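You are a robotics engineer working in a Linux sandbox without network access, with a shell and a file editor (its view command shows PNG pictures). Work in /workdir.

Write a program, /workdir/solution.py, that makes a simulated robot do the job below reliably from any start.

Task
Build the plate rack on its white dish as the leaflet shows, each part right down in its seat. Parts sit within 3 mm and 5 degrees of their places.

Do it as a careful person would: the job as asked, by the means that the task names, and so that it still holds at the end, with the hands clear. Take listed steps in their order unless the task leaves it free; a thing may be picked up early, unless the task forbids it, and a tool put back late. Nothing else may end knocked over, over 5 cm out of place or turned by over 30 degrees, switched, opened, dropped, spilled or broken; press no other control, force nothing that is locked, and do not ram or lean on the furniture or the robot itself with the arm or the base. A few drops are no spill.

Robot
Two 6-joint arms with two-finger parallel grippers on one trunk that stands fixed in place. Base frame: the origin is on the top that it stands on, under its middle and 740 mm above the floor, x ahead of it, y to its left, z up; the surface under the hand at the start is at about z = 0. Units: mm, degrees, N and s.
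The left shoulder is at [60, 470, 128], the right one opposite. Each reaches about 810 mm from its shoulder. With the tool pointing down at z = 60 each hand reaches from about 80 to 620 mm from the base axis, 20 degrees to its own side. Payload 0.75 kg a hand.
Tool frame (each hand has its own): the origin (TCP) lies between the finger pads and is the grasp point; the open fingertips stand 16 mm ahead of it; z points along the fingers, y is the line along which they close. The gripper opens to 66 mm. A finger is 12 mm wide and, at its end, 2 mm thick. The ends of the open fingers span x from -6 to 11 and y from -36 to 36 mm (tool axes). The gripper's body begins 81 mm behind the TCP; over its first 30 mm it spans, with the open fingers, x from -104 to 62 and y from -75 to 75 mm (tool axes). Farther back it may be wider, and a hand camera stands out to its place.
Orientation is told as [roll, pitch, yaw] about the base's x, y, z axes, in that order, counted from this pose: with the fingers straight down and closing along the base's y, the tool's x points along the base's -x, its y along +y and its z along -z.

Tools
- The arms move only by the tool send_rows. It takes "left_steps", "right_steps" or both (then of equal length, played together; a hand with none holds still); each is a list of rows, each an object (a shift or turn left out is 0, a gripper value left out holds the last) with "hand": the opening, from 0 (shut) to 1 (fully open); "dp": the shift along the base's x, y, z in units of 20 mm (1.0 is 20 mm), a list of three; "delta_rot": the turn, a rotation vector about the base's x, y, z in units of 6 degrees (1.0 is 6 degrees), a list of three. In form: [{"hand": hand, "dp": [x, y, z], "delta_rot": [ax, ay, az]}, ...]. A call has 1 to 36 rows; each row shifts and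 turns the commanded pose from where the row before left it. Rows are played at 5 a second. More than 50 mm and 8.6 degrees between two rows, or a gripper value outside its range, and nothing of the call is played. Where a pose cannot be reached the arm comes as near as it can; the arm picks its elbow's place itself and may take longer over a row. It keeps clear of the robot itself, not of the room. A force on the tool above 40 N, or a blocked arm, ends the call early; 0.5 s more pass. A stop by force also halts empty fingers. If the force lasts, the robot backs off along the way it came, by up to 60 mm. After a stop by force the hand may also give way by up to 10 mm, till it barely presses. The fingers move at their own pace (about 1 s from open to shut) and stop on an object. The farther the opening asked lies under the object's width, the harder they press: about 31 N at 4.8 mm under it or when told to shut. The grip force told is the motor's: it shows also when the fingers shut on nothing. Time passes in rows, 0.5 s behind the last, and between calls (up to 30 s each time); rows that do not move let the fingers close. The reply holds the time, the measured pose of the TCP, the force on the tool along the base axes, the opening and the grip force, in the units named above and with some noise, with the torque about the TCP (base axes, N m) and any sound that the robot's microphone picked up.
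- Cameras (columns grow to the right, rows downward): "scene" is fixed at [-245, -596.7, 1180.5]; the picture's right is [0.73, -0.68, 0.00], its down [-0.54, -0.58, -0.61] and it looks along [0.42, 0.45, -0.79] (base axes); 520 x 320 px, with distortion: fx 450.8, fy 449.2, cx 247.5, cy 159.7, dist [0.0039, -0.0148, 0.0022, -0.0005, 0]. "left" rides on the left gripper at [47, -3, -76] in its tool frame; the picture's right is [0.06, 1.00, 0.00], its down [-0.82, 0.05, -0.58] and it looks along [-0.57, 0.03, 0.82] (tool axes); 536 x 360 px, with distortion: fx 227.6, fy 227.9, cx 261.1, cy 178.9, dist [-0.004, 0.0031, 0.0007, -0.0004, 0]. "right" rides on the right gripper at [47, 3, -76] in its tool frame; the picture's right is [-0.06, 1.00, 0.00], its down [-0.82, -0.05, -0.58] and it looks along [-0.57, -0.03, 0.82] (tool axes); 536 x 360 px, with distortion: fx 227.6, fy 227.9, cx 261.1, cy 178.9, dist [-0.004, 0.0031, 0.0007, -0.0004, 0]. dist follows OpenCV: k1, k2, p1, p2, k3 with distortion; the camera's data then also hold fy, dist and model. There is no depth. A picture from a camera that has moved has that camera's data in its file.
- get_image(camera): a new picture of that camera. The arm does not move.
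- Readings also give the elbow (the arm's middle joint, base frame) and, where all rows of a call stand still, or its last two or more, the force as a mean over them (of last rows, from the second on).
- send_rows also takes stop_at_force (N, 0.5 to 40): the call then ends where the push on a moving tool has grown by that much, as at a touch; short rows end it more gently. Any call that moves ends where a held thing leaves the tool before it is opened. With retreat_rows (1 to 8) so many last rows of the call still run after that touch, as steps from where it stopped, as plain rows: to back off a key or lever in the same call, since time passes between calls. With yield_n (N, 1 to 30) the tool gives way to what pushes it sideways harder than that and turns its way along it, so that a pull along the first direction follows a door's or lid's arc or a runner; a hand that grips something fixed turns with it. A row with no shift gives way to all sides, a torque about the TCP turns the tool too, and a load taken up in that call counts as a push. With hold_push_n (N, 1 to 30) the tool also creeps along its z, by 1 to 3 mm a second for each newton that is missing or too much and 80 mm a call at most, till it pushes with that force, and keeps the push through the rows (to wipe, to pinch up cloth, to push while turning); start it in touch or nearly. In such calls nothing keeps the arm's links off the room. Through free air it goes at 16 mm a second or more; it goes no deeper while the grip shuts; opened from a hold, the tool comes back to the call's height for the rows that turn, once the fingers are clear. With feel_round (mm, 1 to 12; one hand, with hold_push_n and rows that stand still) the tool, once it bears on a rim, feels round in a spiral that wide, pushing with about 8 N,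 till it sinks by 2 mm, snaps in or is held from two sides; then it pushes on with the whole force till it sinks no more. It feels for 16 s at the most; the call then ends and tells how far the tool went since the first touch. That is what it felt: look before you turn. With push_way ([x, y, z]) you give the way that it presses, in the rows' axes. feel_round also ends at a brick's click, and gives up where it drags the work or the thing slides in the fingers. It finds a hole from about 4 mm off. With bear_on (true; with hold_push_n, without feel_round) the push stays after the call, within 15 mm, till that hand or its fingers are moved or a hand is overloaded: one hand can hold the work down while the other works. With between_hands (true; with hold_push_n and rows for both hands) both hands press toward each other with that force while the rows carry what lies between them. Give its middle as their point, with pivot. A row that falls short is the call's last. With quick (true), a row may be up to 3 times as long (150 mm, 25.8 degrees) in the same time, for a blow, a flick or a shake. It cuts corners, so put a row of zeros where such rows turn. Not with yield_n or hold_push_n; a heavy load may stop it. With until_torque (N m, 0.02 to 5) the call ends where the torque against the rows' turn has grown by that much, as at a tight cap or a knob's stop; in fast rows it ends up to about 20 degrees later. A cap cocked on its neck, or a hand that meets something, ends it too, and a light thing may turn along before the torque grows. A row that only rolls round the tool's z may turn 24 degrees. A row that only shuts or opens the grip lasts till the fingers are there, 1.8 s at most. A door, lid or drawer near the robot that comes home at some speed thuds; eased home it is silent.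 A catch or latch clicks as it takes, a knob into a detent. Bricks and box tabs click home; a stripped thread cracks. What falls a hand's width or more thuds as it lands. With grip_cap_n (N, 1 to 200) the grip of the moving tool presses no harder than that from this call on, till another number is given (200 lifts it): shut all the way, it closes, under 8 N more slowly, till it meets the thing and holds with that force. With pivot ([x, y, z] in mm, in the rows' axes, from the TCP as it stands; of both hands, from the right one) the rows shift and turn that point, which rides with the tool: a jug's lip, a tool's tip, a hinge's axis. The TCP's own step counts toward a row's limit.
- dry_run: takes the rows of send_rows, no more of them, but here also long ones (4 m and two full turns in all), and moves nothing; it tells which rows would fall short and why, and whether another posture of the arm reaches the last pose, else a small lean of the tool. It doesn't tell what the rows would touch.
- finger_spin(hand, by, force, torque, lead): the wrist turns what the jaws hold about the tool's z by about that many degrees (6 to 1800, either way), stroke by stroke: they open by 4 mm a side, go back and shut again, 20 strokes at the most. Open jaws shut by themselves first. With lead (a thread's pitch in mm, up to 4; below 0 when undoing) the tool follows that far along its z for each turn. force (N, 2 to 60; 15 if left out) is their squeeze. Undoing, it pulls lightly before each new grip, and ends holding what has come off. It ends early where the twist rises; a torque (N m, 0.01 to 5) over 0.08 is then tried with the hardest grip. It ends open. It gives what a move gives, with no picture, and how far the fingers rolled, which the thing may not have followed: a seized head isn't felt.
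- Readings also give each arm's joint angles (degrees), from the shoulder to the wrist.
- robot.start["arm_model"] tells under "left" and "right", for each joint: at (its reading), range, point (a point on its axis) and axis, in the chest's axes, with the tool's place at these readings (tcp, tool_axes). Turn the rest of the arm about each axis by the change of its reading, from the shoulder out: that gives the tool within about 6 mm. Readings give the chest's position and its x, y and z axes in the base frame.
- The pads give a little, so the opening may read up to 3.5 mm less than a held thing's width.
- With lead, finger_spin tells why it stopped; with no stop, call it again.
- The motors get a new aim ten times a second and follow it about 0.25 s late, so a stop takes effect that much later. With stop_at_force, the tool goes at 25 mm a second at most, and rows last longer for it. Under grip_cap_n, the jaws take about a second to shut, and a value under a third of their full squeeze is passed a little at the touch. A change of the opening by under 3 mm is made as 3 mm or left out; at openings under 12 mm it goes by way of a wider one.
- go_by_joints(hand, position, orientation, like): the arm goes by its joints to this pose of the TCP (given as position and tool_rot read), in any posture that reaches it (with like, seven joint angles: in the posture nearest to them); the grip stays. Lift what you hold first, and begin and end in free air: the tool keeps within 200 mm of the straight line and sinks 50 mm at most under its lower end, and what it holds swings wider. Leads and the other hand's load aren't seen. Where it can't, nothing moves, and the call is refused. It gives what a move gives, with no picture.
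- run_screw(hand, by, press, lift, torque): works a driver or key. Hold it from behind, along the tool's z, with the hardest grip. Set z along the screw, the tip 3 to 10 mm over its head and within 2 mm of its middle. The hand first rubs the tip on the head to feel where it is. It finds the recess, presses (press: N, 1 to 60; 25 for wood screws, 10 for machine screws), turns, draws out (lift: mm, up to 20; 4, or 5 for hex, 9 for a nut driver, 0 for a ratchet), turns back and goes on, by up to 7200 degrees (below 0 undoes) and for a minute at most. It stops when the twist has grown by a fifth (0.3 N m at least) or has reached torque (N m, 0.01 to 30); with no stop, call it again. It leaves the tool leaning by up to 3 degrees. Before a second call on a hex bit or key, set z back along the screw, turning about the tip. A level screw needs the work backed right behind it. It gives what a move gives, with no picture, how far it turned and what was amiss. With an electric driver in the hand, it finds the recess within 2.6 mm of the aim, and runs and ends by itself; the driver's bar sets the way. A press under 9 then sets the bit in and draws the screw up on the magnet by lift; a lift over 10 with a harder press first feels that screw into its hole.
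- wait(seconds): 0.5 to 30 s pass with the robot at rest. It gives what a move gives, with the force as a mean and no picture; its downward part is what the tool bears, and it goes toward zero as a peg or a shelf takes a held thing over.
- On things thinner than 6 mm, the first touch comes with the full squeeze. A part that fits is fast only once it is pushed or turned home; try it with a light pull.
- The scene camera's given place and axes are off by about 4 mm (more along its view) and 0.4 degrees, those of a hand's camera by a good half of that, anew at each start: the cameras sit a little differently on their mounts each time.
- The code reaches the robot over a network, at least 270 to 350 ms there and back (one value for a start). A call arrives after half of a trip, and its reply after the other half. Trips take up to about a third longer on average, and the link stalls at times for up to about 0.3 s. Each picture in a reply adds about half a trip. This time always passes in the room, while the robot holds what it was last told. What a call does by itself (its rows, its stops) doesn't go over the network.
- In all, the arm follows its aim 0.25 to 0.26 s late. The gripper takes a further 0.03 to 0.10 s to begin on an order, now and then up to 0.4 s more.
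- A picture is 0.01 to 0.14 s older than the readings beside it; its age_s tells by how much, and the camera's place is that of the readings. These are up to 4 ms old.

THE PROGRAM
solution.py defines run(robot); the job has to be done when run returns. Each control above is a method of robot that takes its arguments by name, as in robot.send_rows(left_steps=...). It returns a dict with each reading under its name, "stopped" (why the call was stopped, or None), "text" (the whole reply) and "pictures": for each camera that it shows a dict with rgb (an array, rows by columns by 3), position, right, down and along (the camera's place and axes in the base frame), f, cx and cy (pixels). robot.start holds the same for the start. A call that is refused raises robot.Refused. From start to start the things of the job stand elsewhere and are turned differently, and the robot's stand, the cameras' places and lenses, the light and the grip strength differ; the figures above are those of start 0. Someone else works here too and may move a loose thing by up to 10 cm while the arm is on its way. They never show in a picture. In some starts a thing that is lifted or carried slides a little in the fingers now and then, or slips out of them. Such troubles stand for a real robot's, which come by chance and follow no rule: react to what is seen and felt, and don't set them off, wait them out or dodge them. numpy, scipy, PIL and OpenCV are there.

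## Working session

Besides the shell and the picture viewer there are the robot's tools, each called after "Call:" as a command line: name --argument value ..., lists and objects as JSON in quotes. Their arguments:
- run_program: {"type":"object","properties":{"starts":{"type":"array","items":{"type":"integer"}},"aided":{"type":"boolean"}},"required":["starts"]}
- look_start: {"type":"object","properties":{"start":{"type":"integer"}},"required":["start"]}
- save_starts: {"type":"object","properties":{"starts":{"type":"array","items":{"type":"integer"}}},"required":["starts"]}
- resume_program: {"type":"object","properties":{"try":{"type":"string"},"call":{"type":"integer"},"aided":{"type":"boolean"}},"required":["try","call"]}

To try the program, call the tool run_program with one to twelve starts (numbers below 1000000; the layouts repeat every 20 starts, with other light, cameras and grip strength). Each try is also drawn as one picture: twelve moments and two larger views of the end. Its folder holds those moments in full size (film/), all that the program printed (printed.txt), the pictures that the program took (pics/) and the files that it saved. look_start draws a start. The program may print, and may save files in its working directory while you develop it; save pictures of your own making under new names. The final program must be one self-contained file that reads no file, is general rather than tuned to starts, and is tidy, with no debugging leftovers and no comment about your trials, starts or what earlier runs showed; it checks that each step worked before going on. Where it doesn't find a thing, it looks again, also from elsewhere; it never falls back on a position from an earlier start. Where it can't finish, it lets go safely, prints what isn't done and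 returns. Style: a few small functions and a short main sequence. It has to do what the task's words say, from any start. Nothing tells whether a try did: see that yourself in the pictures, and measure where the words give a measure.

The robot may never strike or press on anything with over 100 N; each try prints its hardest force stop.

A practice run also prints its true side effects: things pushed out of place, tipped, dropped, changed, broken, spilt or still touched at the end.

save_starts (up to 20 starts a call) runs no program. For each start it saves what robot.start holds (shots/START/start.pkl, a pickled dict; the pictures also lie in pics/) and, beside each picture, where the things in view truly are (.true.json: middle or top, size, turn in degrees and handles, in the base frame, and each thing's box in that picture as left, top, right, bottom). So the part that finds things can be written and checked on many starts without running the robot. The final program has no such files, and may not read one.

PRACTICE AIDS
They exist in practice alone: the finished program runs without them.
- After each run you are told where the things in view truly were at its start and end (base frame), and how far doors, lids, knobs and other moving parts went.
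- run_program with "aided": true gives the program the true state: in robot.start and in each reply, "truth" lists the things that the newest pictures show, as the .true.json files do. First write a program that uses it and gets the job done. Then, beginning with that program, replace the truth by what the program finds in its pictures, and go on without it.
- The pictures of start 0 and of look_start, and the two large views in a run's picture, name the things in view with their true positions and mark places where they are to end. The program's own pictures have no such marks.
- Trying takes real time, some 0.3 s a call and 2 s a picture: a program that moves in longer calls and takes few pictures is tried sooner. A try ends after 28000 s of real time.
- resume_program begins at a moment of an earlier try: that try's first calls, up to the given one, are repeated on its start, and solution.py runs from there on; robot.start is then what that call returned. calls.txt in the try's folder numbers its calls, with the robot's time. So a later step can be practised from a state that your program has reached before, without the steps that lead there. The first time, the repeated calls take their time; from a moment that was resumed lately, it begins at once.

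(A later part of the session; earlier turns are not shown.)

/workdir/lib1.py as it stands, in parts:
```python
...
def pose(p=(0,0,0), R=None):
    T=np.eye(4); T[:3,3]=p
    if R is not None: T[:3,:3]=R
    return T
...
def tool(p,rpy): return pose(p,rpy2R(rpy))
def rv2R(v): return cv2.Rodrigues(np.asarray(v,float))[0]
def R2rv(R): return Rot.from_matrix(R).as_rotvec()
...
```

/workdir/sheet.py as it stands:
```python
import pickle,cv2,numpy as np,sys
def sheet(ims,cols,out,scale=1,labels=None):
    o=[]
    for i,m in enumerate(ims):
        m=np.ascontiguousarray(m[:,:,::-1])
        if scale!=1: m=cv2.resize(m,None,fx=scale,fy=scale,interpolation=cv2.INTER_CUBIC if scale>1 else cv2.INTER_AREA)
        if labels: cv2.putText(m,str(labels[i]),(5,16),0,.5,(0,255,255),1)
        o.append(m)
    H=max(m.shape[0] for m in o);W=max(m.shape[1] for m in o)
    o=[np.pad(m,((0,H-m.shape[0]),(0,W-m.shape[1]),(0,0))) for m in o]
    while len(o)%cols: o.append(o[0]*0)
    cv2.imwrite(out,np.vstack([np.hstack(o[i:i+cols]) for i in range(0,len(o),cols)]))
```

View /workdir/v/a.png

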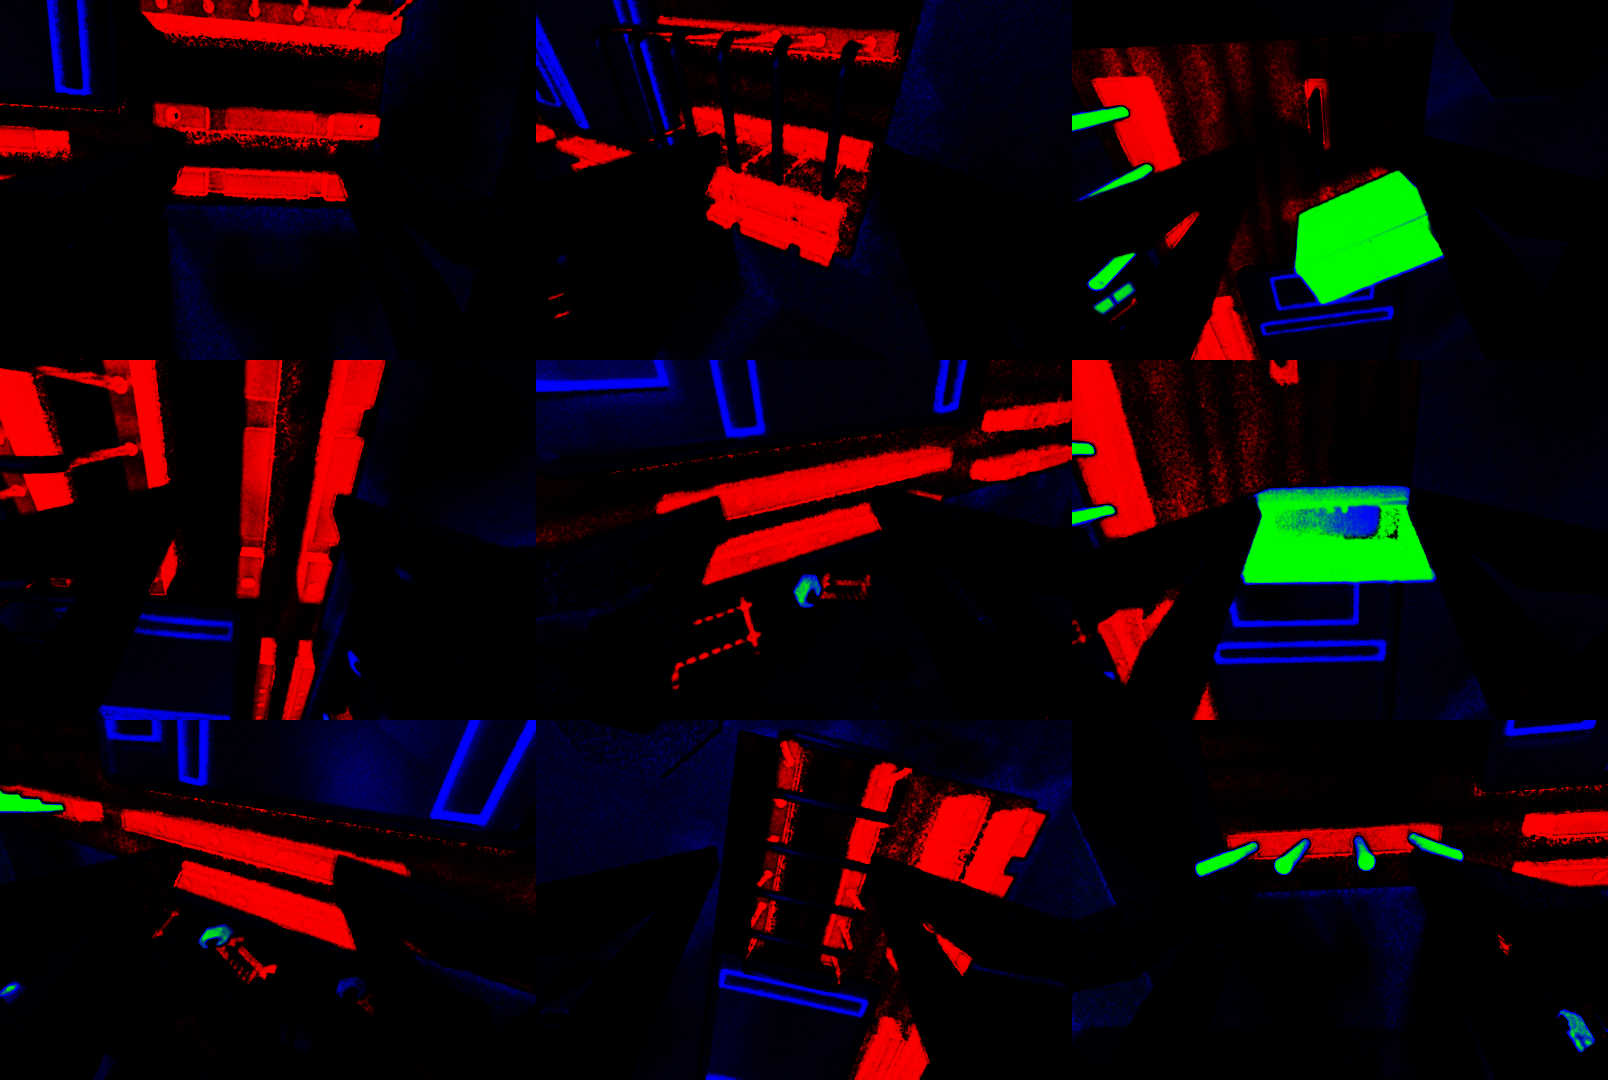

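View /workdir/v/b.png

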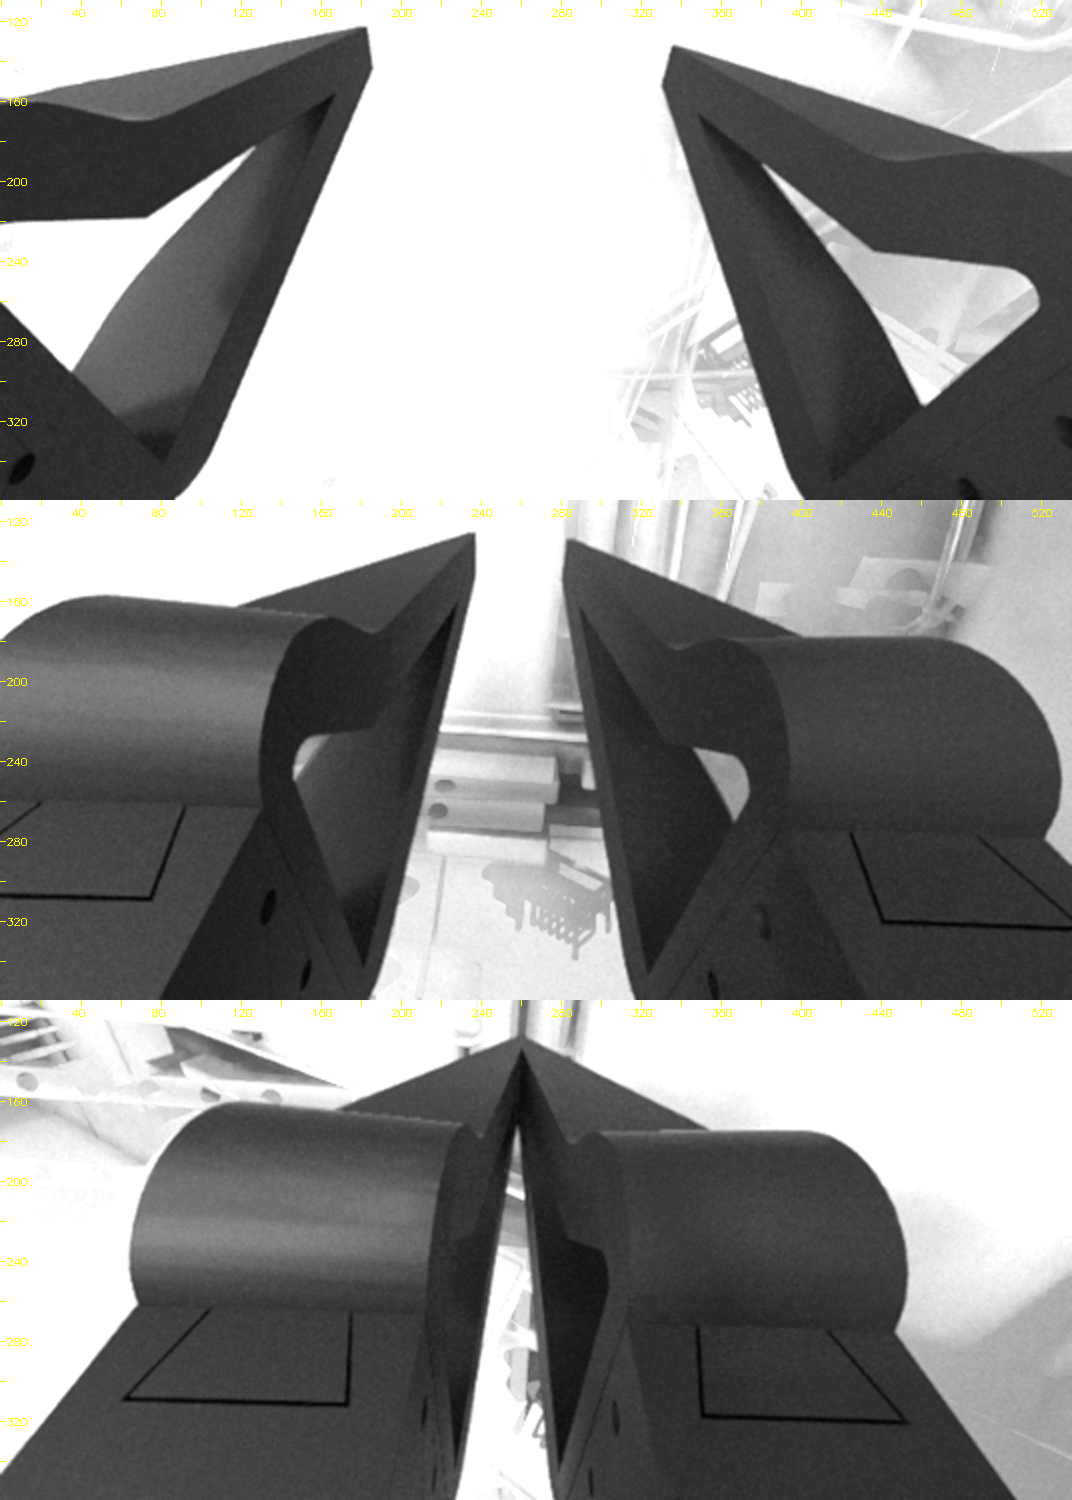

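```bash
cd /workdir; cat > core0.py <<'EOF'
import numpy as np, cv2, pickle
from lib1 import *
WOOD,TEAL,BLUE,WHITE,STEEL,DARK,BOARD,HOLE=range(8)
EYE=np.eye(3)
def unit(v): return v/(np.linalg.norm(v,axis=-1,keepdims=True)+1e-12)
def sig(x): return 1/(1+np.exp(-np.clip(x,-30,30)))
def spaced(a,b,step,margin=1.):
    a,b=np.array(a,float),np.array(b,float);n=np.linalg.norm(b-a)
    m=min(margin/n,.4);k=max(1,int(round(n/step)))
    return a+(m+(1-2*m)*(np.arange(k)+.5)/k)[:,None]*(b-a)
def rows_of(P,D,A,B,r,c):
    n=len(P);return np.c_[P,np.broadcast_to(D,(n,3)),np.broadcast_to(A,(n,3)),np.broadcast_to(B,(n,3)),np.full(n,r),np.full(n,c)]
def box_edges(boxes,c,step=4.,above=-1e9):
    bx=np.array(boxes,float).reshape(-1,3,2);out=[]
    solid=lambda P:((P[:,None]>bx[:,:,0])&(P[:,None]<bx[:,:,1])).all(2).any(1)
    for b in bx:
        for i in range(3):
            j,k=(i+1)%3,(i+2)%3
            for sj in (0,1):
                for sk in (0,1):
                    e=np.zeros((2,3));e[:,i]=b[i];e[:,j]=b[j,sj];e[:,k]=b[k,sk]
                    P=spaced(*e,step);A,B=EYE[j]*(2*sj-1),EYE[k]*(2*sk-1)
                    ok=~(solid(P+.1*(A+B))|solid(P+.1*(A-B))|solid(P+.1*(B-A)))&(P[:,2]>above)
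                    out.append(rows_of(P[ok],EYE[i],A,B,0,c))
    return np.vstack(out)
def rod_edges(a,b,r,c,step=4.,sides=(1,-1)):
    P=spaced(a,b,step);D=unit(np.array(b,float)-a)
    return np.vstack([rows_of(P,D*s,np.zeros(3),np.zeros(3),r,c) for s in sides])
def ring_edges(centre,r,c,out=1,up=1,n=12):
    a=(np.arange(n)+.5)*2*np.pi/n;R=np.c_[np.cos(a),np.sin(a),0*a]
    return rows_of(np.array(centre)+r*R,np.cross(EYE[2],R),EYE[2]*up,R*out,0,c)
class Shape:
    def __init__(s,edges,boxes):
        s.e=np.vstack(edges);s.boxes=np.array(boxes,float).reshape(-1,3,2)
def white_of(rgb):
    f=cv2.GaussianBlur(rgb,(0,0),2).reshape(-1,3).astype(np.float32); g=f.min(1)
    return np.median(f[g>np.percentile(g,90)],axis=0)
def camT(p):
    u,_,vt=np.linalg.svd(np.array([p['right'],p['down'],p['along']]).T); return pose(p['position'],u@vt)
class View:
    def __init__(s,pic,white):
        s.pic=pic;s.T=camT(pic)
        s.img=f=cv2.GaussianBlur(pic['rgb'].astype(np.float32),(0,0),.5)/white
        l=np.log(f+.04); u=l[...,0]-l[...,1]; v=l[...,1]-l[...,2]; y=f.max(2)
        wood=sig((v-.27)/.035)*sig((u-.06)/.03)*sig((f[...,1]-.12)/.02)*sig((v+.9*f[...,1]-.55)/.04)
        teal=sig((-u-.3)/.06)
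        blue=sig((-u-v-.05)/.03)*(1-teal)*sig((y-.2)/.03)
        white=sig((f.min(2)-.45)/.05)*(1-wood)
        dark=sig((.3-y)/.03)*sig((.12-abs(u))/.03)
        board=sig((u-.1)/.03)*(1-wood)
        s.cls=np.array([wood,teal,blue,white,y*0+1,dark,board,wood],np.float32)
        s.free=np.ones(y.shape,np.uint8);s.free[:3]=s.free[-3:]=0;s.free[:,:3]=s.free[:,-3:]=0
    def pixels(s,c):
        p=s.pic;z=np.maximum(c[...,2],1);a,b=np.clip(c[...,0]/z,-2,2),np.clip(c[...,1]/z,-2,2);k1,k2,p1,p2,_=p['dist'];r=a*a+b*b;f=1+k1*r+k2*r*r
        return np.stack([(a*f+2*p1*a*b+p2*(r+2*a*a))*p['f']+p['cx'],(b*f+p1*(r+2*b*b)+2*p2*a*b)*p['fy']+p['cy']],-1)
    def open_at(s,uv):
        h,w=s.free.shape
        return s.free[np.clip(uv[...,1].round().astype(int),0,h-1),np.clip(uv[...,0].round().astype(int),0,w-1)]>0
def inv(T): return pose(-T[:3,:3].T@T[:3,3],T[:3,:3].T)
def apply(T,P): return P@T[:3,:3].T+T[:3,3]
def outline(shape,eye):
    """points (own frame), image-normal planes' normals (pointing outward), facing flags"""
    e=shape.e;P,D,A,B,r=e[:,:3],e[:,3:6],e[:,6:9],e[:,9:12],e[:,12]
    ray=unit(P-eye);N=np.cross(D,ray);steep=np.linalg.norm(N,axis=1);N=unit(N)
    fa,fb=-(A*ray).sum(1),-(B*ray).sum(1)
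    N=N*np.where((N*(A+B)).sum(1)<0,-1,1)[:,None]
    ok=((np.maximum(fa,fb)>.05)|(r>0))&(steep>.15)
    return P+N*r[:,None],N,ok,np.minimum(fa,fb)>.03
def hidden(P,eye,boxes,grow):
    d=P-eye;d=np.where(abs(d)<1e-9,1e-9,d)[:,None]
    t0,t1=(boxes[:,:,0]-grow-eye)/d,(boxes[:,:,1]+grow-eye)/d
    a,b=np.minimum(t0,t1).max(2),np.maximum(t0,t1).min(2)
    return ((a<b)&(a>0)&(a<1-(1.+3*max(grow,0))/np.linalg.norm(d,axis=2))).any(1)
def visible(view,C,things,k):
    """things: list of (shape,T)"""
    shape,T=things[k];rel=inv(C)@T;eye=inv(rel)[:3,3]
    P,N,ok,crease=outline(shape,eye)
    c=apply(rel,P);uv=view.pixels(c)
    ok&=(c[:,2]>20)&view.open_at(uv)
    idx=np.flatnonzero(ok)
    for j,(sh,Tj) in enumerate(things):
        if len(idx) and len(sh.boxes):
            Ti=inv(Tj);idx=idx[~hidden(apply(Ti@T,P[idx]),apply(Ti,C[:3,3]),sh.boxes,-.3 if j==k else .3)]
    n=N[idx]@rel[:3,:3].T
    return dict(idx=idx,P=P[idx],uv=uv[idx],n=unit(n[:,:2]),crease=crease[idx],col=shape.e[idx,13].astype(int))
def candidates(view,uv,n,crease,col,reach):
    k=np.arange(-reach-2,reach+2.1,.5);t=np.c_[-n[:,1],n[:,0]]
    def grab(img,m=0):
        q=(uv[:,None]+k[:,None]*n[:,None]+m*t[:,None]).astype(np.float32)
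        return cv2.remap(img,q[...,0],q[...,1],cv2.INTER_LINEAR,borderMode=cv2.BORDER_REPLICATE)
    prof=(grab(view.img,-1)+grab(view.img)+grab(view.img,1))/3
    d=prof[:,2:]-prof[:,:-2];g=np.linalg.norm(d,axis=2)
    g=cv2.GaussianBlur(g,(3,1),0)
    cl=np.zeros(prof.shape[:2],np.float32)
    for c in np.unique(col): cl[col==c]=grab(view.cls[c])[col==c]
    inner,outer=cl[:,1:-7],cl[:,7:-1]
    l,m,r=g[:,2:-4],g[:,3:-3],g[:,4:-2]
    gate=np.where(crease[:,None],np.maximum(inner,outer)*(.3+.7*np.minimum(inner,outer)),inner*(1-.4*outer))
    gate=np.where((col==HOLE)[:,None],inner*(d[:,3:-3].sum(2)<0),gate)
    rel=m/(prof[:,4:-4].mean(2)+.25)
    free=grab(view.free)[:,4:-4]
    score=(m>l)&(m>=r);score=score*gate*free*rel**2/(rel**2+.07**2)*(.6+.4*m/(m+.15))
    pos=k[4:-4]+.25*np.clip((l-r)/np.minimum(l-2*m+r,-1e-6),-1,1)
    return pos,score
def draw(view,C,things,s=2,gain=1.2):
    m=cv2.resize(np.clip(view.pic['rgb']*gain,0,255).astype(np.uint8),None,fx=s,fy=s,interpolation=cv2.INTER_CUBIC)
    for k in range(len(things)):
        v=visible(view,C,things,k)
        for (u,w),c in zip(v['uv'],v['crease']):
            cv2.circle(m,(int((u+.5)*s),int((w+.5)*s)),1 if s>2 else 0,(0,255,0) if c else (255,0,255),-1)
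    return m
EOF
cat > tips.py <<'EOF'
from core0 import *
# fingertip corners in the start pictures: mean place in the tool frame
def back(p,uv,depth):
    return np.array([(uv[0]-p['cx'])/p['f'],(uv[1]-p['cy'])/p['fy'],1])*depth
st=pickle.load(open('shots/15/start.pkl','rb'))
for side in('left','right'):
    p=st['pictures'][side];M=inv(tool(st[side+'_position'],st[side+'_tool_rot']))@camT(p);print(M.round(4))
p=st['pictures']['left'];M=inv(tool(st['left_position'],st['left_tool_rot']))@camT(p)
for n,uv,d in [('tipnear',(260,128),98.9),('tipfar',(259,148),104.3),('innerbot',(276,360),60),('cylL',(296,175),35),('cylR',(405,175),37.4),('cyl2',(435,192),33),('cylRR',(453,245),29),('cylb',(447,275),30),('base',(508,360),24),('outer',(353,174),52)]:
    print(n,apply(M,back(p,uv,d)).round(1))
print('line',[apply(M,back(p,uv,d)).round(1) for uv,d in [((353,174),45),((353,174),60)]],[ (apply(M,back(p,(500,185),d))-[0,33,0]).round(1) for d in(45,50,55,60)])
print([apply(M,back(p,uv,d)).round(1) for uv,d in [((390,340),58),((390,340),62),((390,340),66)]],[apply(M,back(p,uv,d)).round(1) for uv,d in [((104,340),58),((104,340),62),((104,340),66)]])
EOF
python tips.py
```

```text
[[ 6.01000e-02 -8.16600e-01 -5.74000e-01  4.59744e+01]
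 [ 9.98200e-01  4.93000e-02  3.43000e-02 -3.80750e+00]
 [ 3.00000e-04 -5.75000e-01  8.18100e-01 -7.60749e+01]
 [ 0.00000e+00  0.00000e+00  0.00000e+00  1.00000e+00]]
[[-5.95000e-02 -8.16200e-01 -5.74800e-01  4.69829e+01]
 [ 9.98200e-01 -4.91000e-02 -3.37000e-02  3.20090e+00]
 [-8.00000e-04 -5.75700e-01  8.17600e-01 -7.59643e+01]
 [ 0.00000e+00  0.00000e+00  0.00000e+00  1.00000e+00]]
tipnear [ 7.2 -2.  17.5]
tipfar [-2.4 -1.9 17.4]
innerbot [-27.2   4.5 -54.4]
cylL [ 26.7   2.7 -47.1]
cylR [ 26.4  21.  -45.1]
cyl2 [ 27.   22.6 -50.2]
cylRR [ 23.9  22.  -57.2]
cylb [ 19.9  22.3 -58.8]
base [ 18.2  23.9 -67.4]
outer [ 18.3  18.9 -32.9]
line [array([ 22. ,  15.8, -38.7]), array([ 14. ,  22.4, -26.2])] [array([ 22. ,  11.9, -39.9]), array([ 19.3,  17.4, -35.9]), array([ 16.7,  22.8, -31.9]), array([ 14. ,  28.2, -27.9])]
[array([-18.8,  33. , -52.2]), array([-23.3,  35.5, -50.5]), array([-27.8,  38.1, -48.9])] [array([-23.2, -39.8, -52.2]), array([-28. , -42.2, -50.6]), array([-32.7, -44.7, -48.9])]
```

```bash
cd /workdir; cat > shapes0.py <<'EOF'
from core0 import *
def frame(x,y0,y1,w,z0,z1):
    return [(-x-w,x+w,y0-w,y0,z0,z1),(-x-w,x+w,y1,y1+w,z0,z1),(-x-w,-x,y0,y1,z0,z1),(x,x+w,y0,y1,z0,z1)]
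def make(d):
    S={}
    fr=frame(d['fx'],d['b1']-d['fy'],d['b1']+d['fy'],d['fw'],d['floor'],d['ft'])+frame(d['fx'],d['b2']-d['fy'],d['b2']+d['fy'],d['fw'],d['floor'],d['ft'])+frame(d['cx'],d['cy']-d['cw'],d['cy']+d['cw'],d['fw'],d['floor'],d['ct'])
    X,Y,Z,r=d['dx'],d['dy'],d['dz'],d['dr'];c=12
    rim=[rod_edges(a,b,r,WHITE,6,(1,)) for a,b in (((X,Y-c,Z),(X,c-Y,Z)),((X-c,-Y,Z),(c-X,-Y,Z)),((-X,c-Y,Z),(-X,Y-c,Z)),((c-X,Y,Z),(X-c,Y,Z)))]
    S['dish']=Shape([box_edges(fr,BLUE,5,d['floor']+1.5)]+rim,fr+frame(X-r,r-Y,Y-r,2*r-1,16,Z+r-1))
    n,w,dp=46,d['bn'],d['bd']
    b=[(-95,95,-9,9,0,40-dp),(-95,-n-w,-9,9,40-dp,40),(-n+w,n-w,-9,9,40-dp,40),(n+w,95,-9,9,40-dp,40)]
    S['bar']=Shape([box_edges(b,WOOD)]+[ring_edges((s*d['bh'],0,40),d['br'],HOLE,-1) for s in(1,-1)],b)
    n,w,dp=d['rp'],d['rn'],d['rd']
    b=[(-125,125,-8,8,dp,36),(-125,-n-w,-8,8,0,dp),(-n+w,n-w,-8,8,0,dp),(n+w,125,-8,8,0,dp)]
    S['rail']=Shape([box_edges(b,WOOD)]+[ring_edges((d['hp']*(i-2.5),0,36),d['rr'],HOLE,-1,n=8) for i in range(6)],b)
    t=d['cupw']
    b=frame(65-t,t-28,28-t,t,0,85)+[(s*d['rib']-d['ribw'],s*d['rib']+d['ribw'],*sorted((q*(28-t),q*(28-t-d['ribd']))),0,d['ribz']) for s in(1,-1) for q in(1,-1)]
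    S['cup']=Shape([box_edges(b[:4],TEAL)],b)
    b=[(-d['hl'],d['hl'],s*46-d['hw'],s*46+d['hw'],0,d['hz']) for s in(1,-1)];S['hstand']=Shape([box_edges(b,WOOD)],b)
    b=[(-d['pl'],d['pl'],-d['pw'],d['pw'],0,d['pz'])];S['pstand']=Shape([box_edges(b,WOOD)],b)
    b=[(-d['dl'],d['dl'],-d['dw'],d['dw'],0,d['dh'])];S['dstand']=Shape([box_edges(b,WOOD)],b)
    S['peg']=Shape([rod_edges((0,0,0),(0,0,110),5,TEAL),ring_edges((0,0,110),5,TEAL)],[(-4.3,4.3,-4.3,4.3,0,110)])
    b=[(-24.5,24.5,-2,2,0,100)];S['div']=Shape([box_edges(b,WHITE)],b)
    R=d['hr'];H=96
    arc=[(46-R+R*np.sin(a),0,H-R+R*np.cos(a)) for a in np.radians([0,30,60,90])]+[(46,0,0)]
    path=[(-x,y,z) for x,y,z in arc[::-1]]+arc
    S['hoop']=Shape([rod_edges(a,b,3,STEEL) for a,b in zip(path,path[1:])],[(-46,46,-2.7,2.7,93.3,98.7),(-48.7,-43.3,-2.7,2.7,0,93),(43.3,48.7,-2.7,2.7,0,93)])
    b=[(d['x0'],d['x1'],d['y0'],d['y1'],0,16)];S['board']=Shape([box_edges(b,BOARD,10,15)],b)
    return S
D0=dict(fx=96.5,fy=10,fw=3.5,b1=-59,b2=141,floor=20,ft=29,ct=29,cx=66,cy=-132,cw=29,dx=109,dy=178,dz=28,dr=2.5,bn=9,bd=10,bh=78,br=6,rp=100,rn=10,rd=8,hp=30,rr=4,cupw=3,rib=4,ribw=1.5,ribd=4,ribz=78,
  hl=108,hw=9,hz=24,pl=92,pw=10,pz=30,dl=29,dw=8,dh=28,hr=9,x0=186,x1=504,y0=-428,y1=428)
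def at(x,y,z,yaw=0,roll=0): return pose((x,y,z),Rot.from_euler('xyz',[roll,0,yaw],degrees=True).as_matrix())
def world(cup):
    W=[('dish',at(306,0,0)),('board',at(0,0,0)),('bar',at(421,314,16,90)),('bar',at(476,314,16,90)),('rail',at(446,-1,16,90)),('rail',at(492,-1,16,90)),('cup',at(cup[0],cup[1],16,cup[2]+90)),
     ('hstand',at(291,314,16,90)),('pstand',at(451,-311,16,90)),('dstand',at(299,-366,16,90)),('div',at(299,-366,16,90))]
    W+=[('peg',at(451,-239-48*i,20)) for i in range(4)]+[('hoop',at(291,224+36*i,20)) for i in range(6)]
    return W
FINGER=[np.array([(7.5,0,17),(-2.5,0,17),(7.5,2,17),(-27,6.5,-54),(-27,25,-54),(19,19,-35),(19,4,-35)]),np.array([(26.7,5,-47),(26.4,23,-45),(27,25,-50),(24,24.5,-57),(19,19,-35),(18,26,-67),(18,6,-67),(-27,6.5,-54),(-27,25,-54)])]
def mask_fingers(view,M,opening,grow):
    m=np.zeros_like(view.free)
    for s in(1,-1):
        for h in FINGER:
            P=(h+[0,opening/2,0])*[1,s,1]
            c=apply(inv(M),P);uv=c[:,:2]/np.maximum(c[:,2:],3)*view.pic['f']+[view.pic['cx'],view.pic['cy']]
            cv2.fillConvexPoly(m,cv2.convexHull(uv.round().astype(np.int32)),1)
    view.free[cv2.dilate(m,np.ones((2*grow+1,)*2,np.uint8))>0]=0
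EOF
cat > survey.py <<'EOF'
from shapes0 import *
from sheet import sheet
import sys,time
rng=np.random.default_rng(0)
def twistJ(view,C,X,n):
    """d(pixel along n)/d(world twist of the point, about origin)"""
    c=apply(inv(C),X);f=view.pic['f']
    g=np.c_[n,-(n*c[:,:2]).sum(1)/c[:,2]]*f/c[:,2:]
    g=g@C[:3,:3].T
    return np.c_[g,np.cross(X,g)]
def move(T,x,about):
    R=rv2R(x[3:]);return pose(about+x[:3]-R@about,R)@T
def gather(view,C,things,reach,skip=()):
    o=[]
    for k,(sh,T) in enumerate(things):
        if k in skip: continue
        v=visible(view,C,things,k)
        if len(v['idx'])==0: continue
        v['pos'],v['score']=candidates(view,v['uv'],v['n'],v['crease'],v['col'],reach);v['k']=np.full(len(v['idx']),k);v['X']=apply(T,v['P']);o.append(v)
    return {a:np.concatenate([v[a] for v in o]) for a in o[0]}
def em(g,off,sg):
    d=g['pos']-off[:,None];w=g['score']*np.exp(-.5*(d/sg)**2);W=w.sum(1)
    return (w*g['pos']).sum(1)/(W+1e-9),W/(W+.15),w.max(1)
def fitcam(view,C,wrist,things,sd,skip):
    for it,(reach,K) in enumerate([(30,6000),(10,3000),(5,0),(3,0)]):
        g=gather(view,C,things,reach,skip);J=-twistJ(view,C,g['X'],g['n']);J[:,3:]-=np.cross(wrist,J[:,:3])
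        x=np.zeros(6);s=sd*(1 if it==0 else .3)
        if K:
            sub=rng.permutation(len(J))[:400];tab=cv2.dilate(g['score'][sub].astype(np.float32),np.ones((1,reach//3|1)));tab=cv2.GaussianBlur(tab,(0,1),reach/5)
            Xs=rng.normal(size=(K,6))*s
            for r in range(4):
                o=np.clip(((Xs@J[sub].T+reach)*2).round().astype(int),0,tab.shape[1]-1)
                sc=tab[np.arange(len(sub)),o].sum(1)-.5*((Xs/s)**2).sum(1)
                top=Xs[np.argsort(-sc)[:30]];x=top[0];Xs=np.vstack([top,top[rng.integers(30,size=K//2)]+rng.normal(size=(K//2,6))*s*.4*.6**r])
        for sg in ([3,2,2,1.5] if K else [1.5,1.2,1,1,.8]):
            t,w,_=em(g,J@x,sg);H=J.T@(J*w[:,None])+np.diag(1/s**2);x=np.linalg.solve(H,J.T@(w*t))
        C=move(C,x,wrist)
    t,w,q=em(g,J@x,.8)
    return C,q.mean(),np.sqrt(np.diag(np.linalg.inv(H)))
CUPS={3:(259,-250,112),15:(258,-222,-90),5:(199,-277,-141)}
def load():
    V=[]
    for s in CUPS:
        L=pickle.load(open(f'runs/005_start{s}/log.pkl','rb'))
        for i,e in enumerate(L[1:-1],1):
            side=e['side'];r=e['reply'];v=View(e['pic'],white_of(L[0]['pictures'][side]['rgb']));v.tool=tool(r[side+'_position'],r[side+'_tool_rot'])
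            mask_fingers(v,inv(v.tool)@v.T,r[side+'_opening'],9);v.s,v.i,v.side,v.e,v.start=s,i,side,e,L[0];V.append(v)
    return V
if __name__=='__main__':
    V=load();S=make(D0);out={}
    for v in V:
        W=world(CUPS[v.s]);things=[(S[n],T) for n,T in W];skip=[k for k,(n,_) in enumerate(W) if n in('hoop','div')]
        t=time.time();wrist=apply(v.tool,np.array([0,0,-200.]))
        best=max((fitcam(v,v.T,wrist,things,np.r_[8,8,8,np.radians([2.5]*3)],skip) for _ in range(3)),key=lambda a:a[1])
        C,q,sd=best;out[v.s,v.i]=C;E=C@inv(v.T)
        print(v.s,v.i,round(q,2),(apply(E,wrist)-wrist).round(1),np.degrees(R2rv(E[:3,:3])).round(1),round(time.time()-t,1))
    pickle.dump(out,open('cams.pkl','wb'))
    things=[(S[n],T) for n,T in world(CUPS[3])]
    sheet([draw(V[i-1],out[3,i],things,2) for i in(1,15,20,35)],2,'v/a.png',.9)
EOF
python survey.py | awk '{printf "%s | ", $0; if (NR%2==0) print ""}' | head -40
```

```text
3 1 0.38 [-5.7 -4.3 -2.9] [ 1.9 -1.5 -0.8] 1.1 | 3 2 0.4 [-6.5 -2.5 -3.7] [ 1.5 -1.8 -0.9] 0.9 | 
3 3 0.31 [-8.5 -2.1 -6.3] [ 1.5 -2.3 -1.5] 0.6 | 3 4 0.41 [-5.5  0.3 -5.1] [ 1.  -1.9 -1.3] 0.7 | 
3 5 0.37 [-1.6 -2.4 -4.1] [ 1.2 -1.1 -1.4] 0.8 | 3 6 0.32 [-1.  -1.7 -3.5] [ 1.5 -0.4 -1.2] 0.8 | 
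3 7 0.37 [-2.5 -0.4 -4.2] [ 1.3 -1.2 -0.8] 1.0 | 3 8 0.34 [ 0.5 -0.  -3.9] [ 1.5 -1.1 -0.7] 0.9 | 
3 9 0.35 [-6.  -3.9 -3.9] [ 1.8 -1.5 -0.9] 0.8 | 3 10 0.39 [-5.  -6.8 -5.9] [ 1.6 -1.7 -1.1] 0.9 | 
3 11 0.32 [-8.4 -4.5 -3. ] [ 1.9 -1.8 -0.7] 1.1 | 3 12 0.33 [-9.2 -9.  -1.4] [ 2.5 -1.7 -0.7] 1.0 | 
3 13 0.34 [-2.  -4.5 -5.7] [ 1.8 -1.  -0.9] 1.1 | 3 14 0.36 [-3.1  1.2 -5.9] [ 1.2 -1.  -0.8] 1.2 | 
3 15 0.39 [ 1.7 -6.3 -3. ] [ 2.6  0.  -1.1] 0.9 | 3 16 0.35 [-6.5 -6.7 -4.1] [ 2.2 -0.5 -1. ] 1.3 | 
3 17 0.39 [-2.5 -3.1 -0.3] [ 2.2 -0.6 -1.2] 1.3 | 3 18 0.36 [-3.3  1.5 -4.2] [ 1.4 -1.5 -0.8] 1.2 | 
3 19 0.37 [-14.   -4.3  -6.8] [ 2.1 -2.6 -0.5] 1.1 | 3 20 0.42 [15.  -4.   3.2] [0.3 4.  2.7] 1.3 | 
3 21 0.4 [14.1 -1.9  3.4] [-0.4  3.9  2.2] 1.1 | 3 22 0.36 [13.6 -4.7  2.7] [-0.   4.   1.2] 0.7 | 
3 23 0.37 [12.6  0.5  3. ] [-1.6  3.4  1. ] 1.1 | 3 24 0.33 [ 8.7 -0.8  3. ] [-0.8  2.   2. ] 1.0 | 
3 25 0.35 [14.4 -5.6  3.2] [1.4 3.9 2.7] 1.2 | 3 26 0.35 [16.6 -5.8  3. ] [0.4 4.4 2.8] 1.1 | 
3 27 0.37 [16.3 -6.7  3.4] [-1.   5.   0.9] 1.0 | 3 28 0.36 [15.  -4.4  2.6] [0.6 4.2 2.1] 0.8 | 
3 29 0.39 [12.9 -4.7  1.2] [1.  2.8 2.9] 0.8 | 3 30 0.37 [12.2 -6.2  1.4] [0.9 2.8 2.6] 0.7 | 
3 31 0.39 [12.2 -8.9  1.5] [1.7 3.9 2.3] 0.7 | 3 32 0.39 [10.4 -7.9 -0.9] [2.  3.8 1.8] 0.6 | 
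3 33 0.39 [11.4 -9.7  1. ] [1.1 4.4 1.2] 1.1 | 3 34 0.48 [11.1 -6.3  1.4] [2.4 3.9 1.8] 0.7 | 
3 35 0.34 [12.6 -8.5  0.3] [0.9 4.5 0.9] 0.7 | 3 36 0.44 [11.8 -8.1  2. ] [1.6 4.4 1.5] 0.5 | 
3 37 0.47 [13.6 -8.2  2.7] [-0.4  4.5  0.8] 0.7 | 3 38 0.47 [10.9 -6.7  1.6] [0.4 3.9 2.1] 0.8 | 
15 1 0.4 [-0.5  8.4  0.8] [-2.4  0.8  0.1] 0.8 | 15 2 0.41 [-1.4  9.3  0.2] [-2.3  0.7  0.2] 0.7 | 
15 3 0.33 [-4.5  9.1 -0.6] [-2.1  0.3  0.2] 0.4 | 15 4 0.39 [-3.1  9.  -0.8] [-1.9  0.9  0.2] 0.7 | 
15 5 0.43 [ 2.1 11.7 -0.5] [-2.1  0.9  0.7] 0.7 | 15 6 0.34 [-0.9 10.9  0.4] [-2.6  0.2  1.2] 0.6 | 
15 7 0.34 [ 2.8  8.9 -0.2] [-2.4  1.2  0.3] 0.7 | 15 8 0.36 [ 2.1  6.5 -0.4] [-1.8  1.6 -0. ] 0.6 | 
15 9 0.34 [-0.3 11.8 -0.7] [-2.9  0.6  0.3] 0.6 | 15 10 0.39 [-0.5  9.9 -2.1] [-2.6 -0.1  0.6] 0.7 | 
15 11 0.33 [-5.7 12.1  1.1] [-3.  -0.7 -0.1] 0.7 | 15 12 0.34 [-8.3 12.8  2. ] [-3.2 -1.6  0.3] 0.6 | 
15 13 0.34 [-2.   6.4  1. ] [-2.3 -0.   0.5] 0.7 | 15 14 0.36 [-3.4 11.  -1.7] [-3.2 -0.4 -0.1] 0.8 | 
15 15 0.42 [1.7 6.8 1.3] [-2.3  0.4  0.3] 0.6 | 15 16 0.35 [-9.4  9.   0.2] [-2.1 -2.2  1.1] 0.9 | 
15 17 0.41 [-4.9 10.8  3.8] [-2.  -0.3  1.1] 0.9 | 15 18 0.34 [-4.2  6.3  0. ] [-2.5  0.5 -0. ] 1.0 | 
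15 19 0.39 [-16.9   6.2  -2.5] [-2.3 -1.2 -0.3] 0.9 | 15 20 0.38 [-4.7  6.  -0.9] [-0.2 -1.1  1.6] 0.9 | 
15 21 0.37 [-5.2  8.2 -1.2] [-0.5 -1.2  1.5] 0.7 | 15 22 0.34 [-4.3  3.9 -1.1] [ 0. -1.  2.] 0.4 | 
15 23 0.35 [-7.1  7.8 -1.9] [-0.5 -1.5  1.9] 0.6 | 15 24 0.34 [-9.9  6.9 -2.3] [-0.4 -2.7  2.1] 0.6 | 
15 25 0.36 [-4.1  6.  -1.1] [-0.1 -1.1  1.7] 0.8 | 15 26 0.33 [-6.   6.2 -2. ] [-0.2 -1.1  1.6] 0.7 | 
15 27 0.32 [-5.9  5.2 -1.7] [-0.6 -0.8  1.9] 0.6 | 15 28 0.38 [-3.6  5.4 -1.2] [-0.2 -0.9  1.5] 0.6 | 
15 29 0.38 [-3.3  6.3 -2.5] [-0.6 -1.4  1.8] 0.7 | 15 30 0.35 [-4.3  5.1 -1.5] [-0.8 -1.6  2. ] 0.6 | 
15 31 0.35 [-2.9  3.2 -1.6] [-0.1 -0.7  1.5] 0.6 | 15 32 0.39 [-3.5  4.2 -2.4] [-0.7 -0.9  1.9] 0.6 | 
15 33 0.39 [-2.7  5.  -0.3] [-1.2 -0.5  2. ] 0.9 | 15 34 0.47 [-6.   3.4 -0.7] [-0.3 -1.2  1.8] 0.6 | 
15 35 0.36 [-2.1  2.8 -1. ] [-0.9 -0.6  2.3] 0.8 | 15 36 0.41 [-3.7  2.9 -0.8] [ 0.1 -0.8  2.1] 0.5 | 
15 37 0.43 [-3.5  2.9 -0.6] [-0.4 -0.7  2.4] 0.7 | 15 38 0.42 [-3.   1.6 -0.3] [-0.4 -1.1  1.9] 0.8 | 
5 1 0.39 [ 5.1  9.1 -0.5] [-2.5  1.8 -1.7] 0.8 | 5 2 0.4 [ 4.2 10.5 -1.1] [-2.4  1.6 -1.5] 0.6 | 
5 3 0.33 [ 1.1 10.1 -1.9] [-1.7  1.  -1.4] 0.5 | 5 4 0.4 [ 5.4 10.7 -1.3] [-1.6  1.8 -1.4] 0.6 | 
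```

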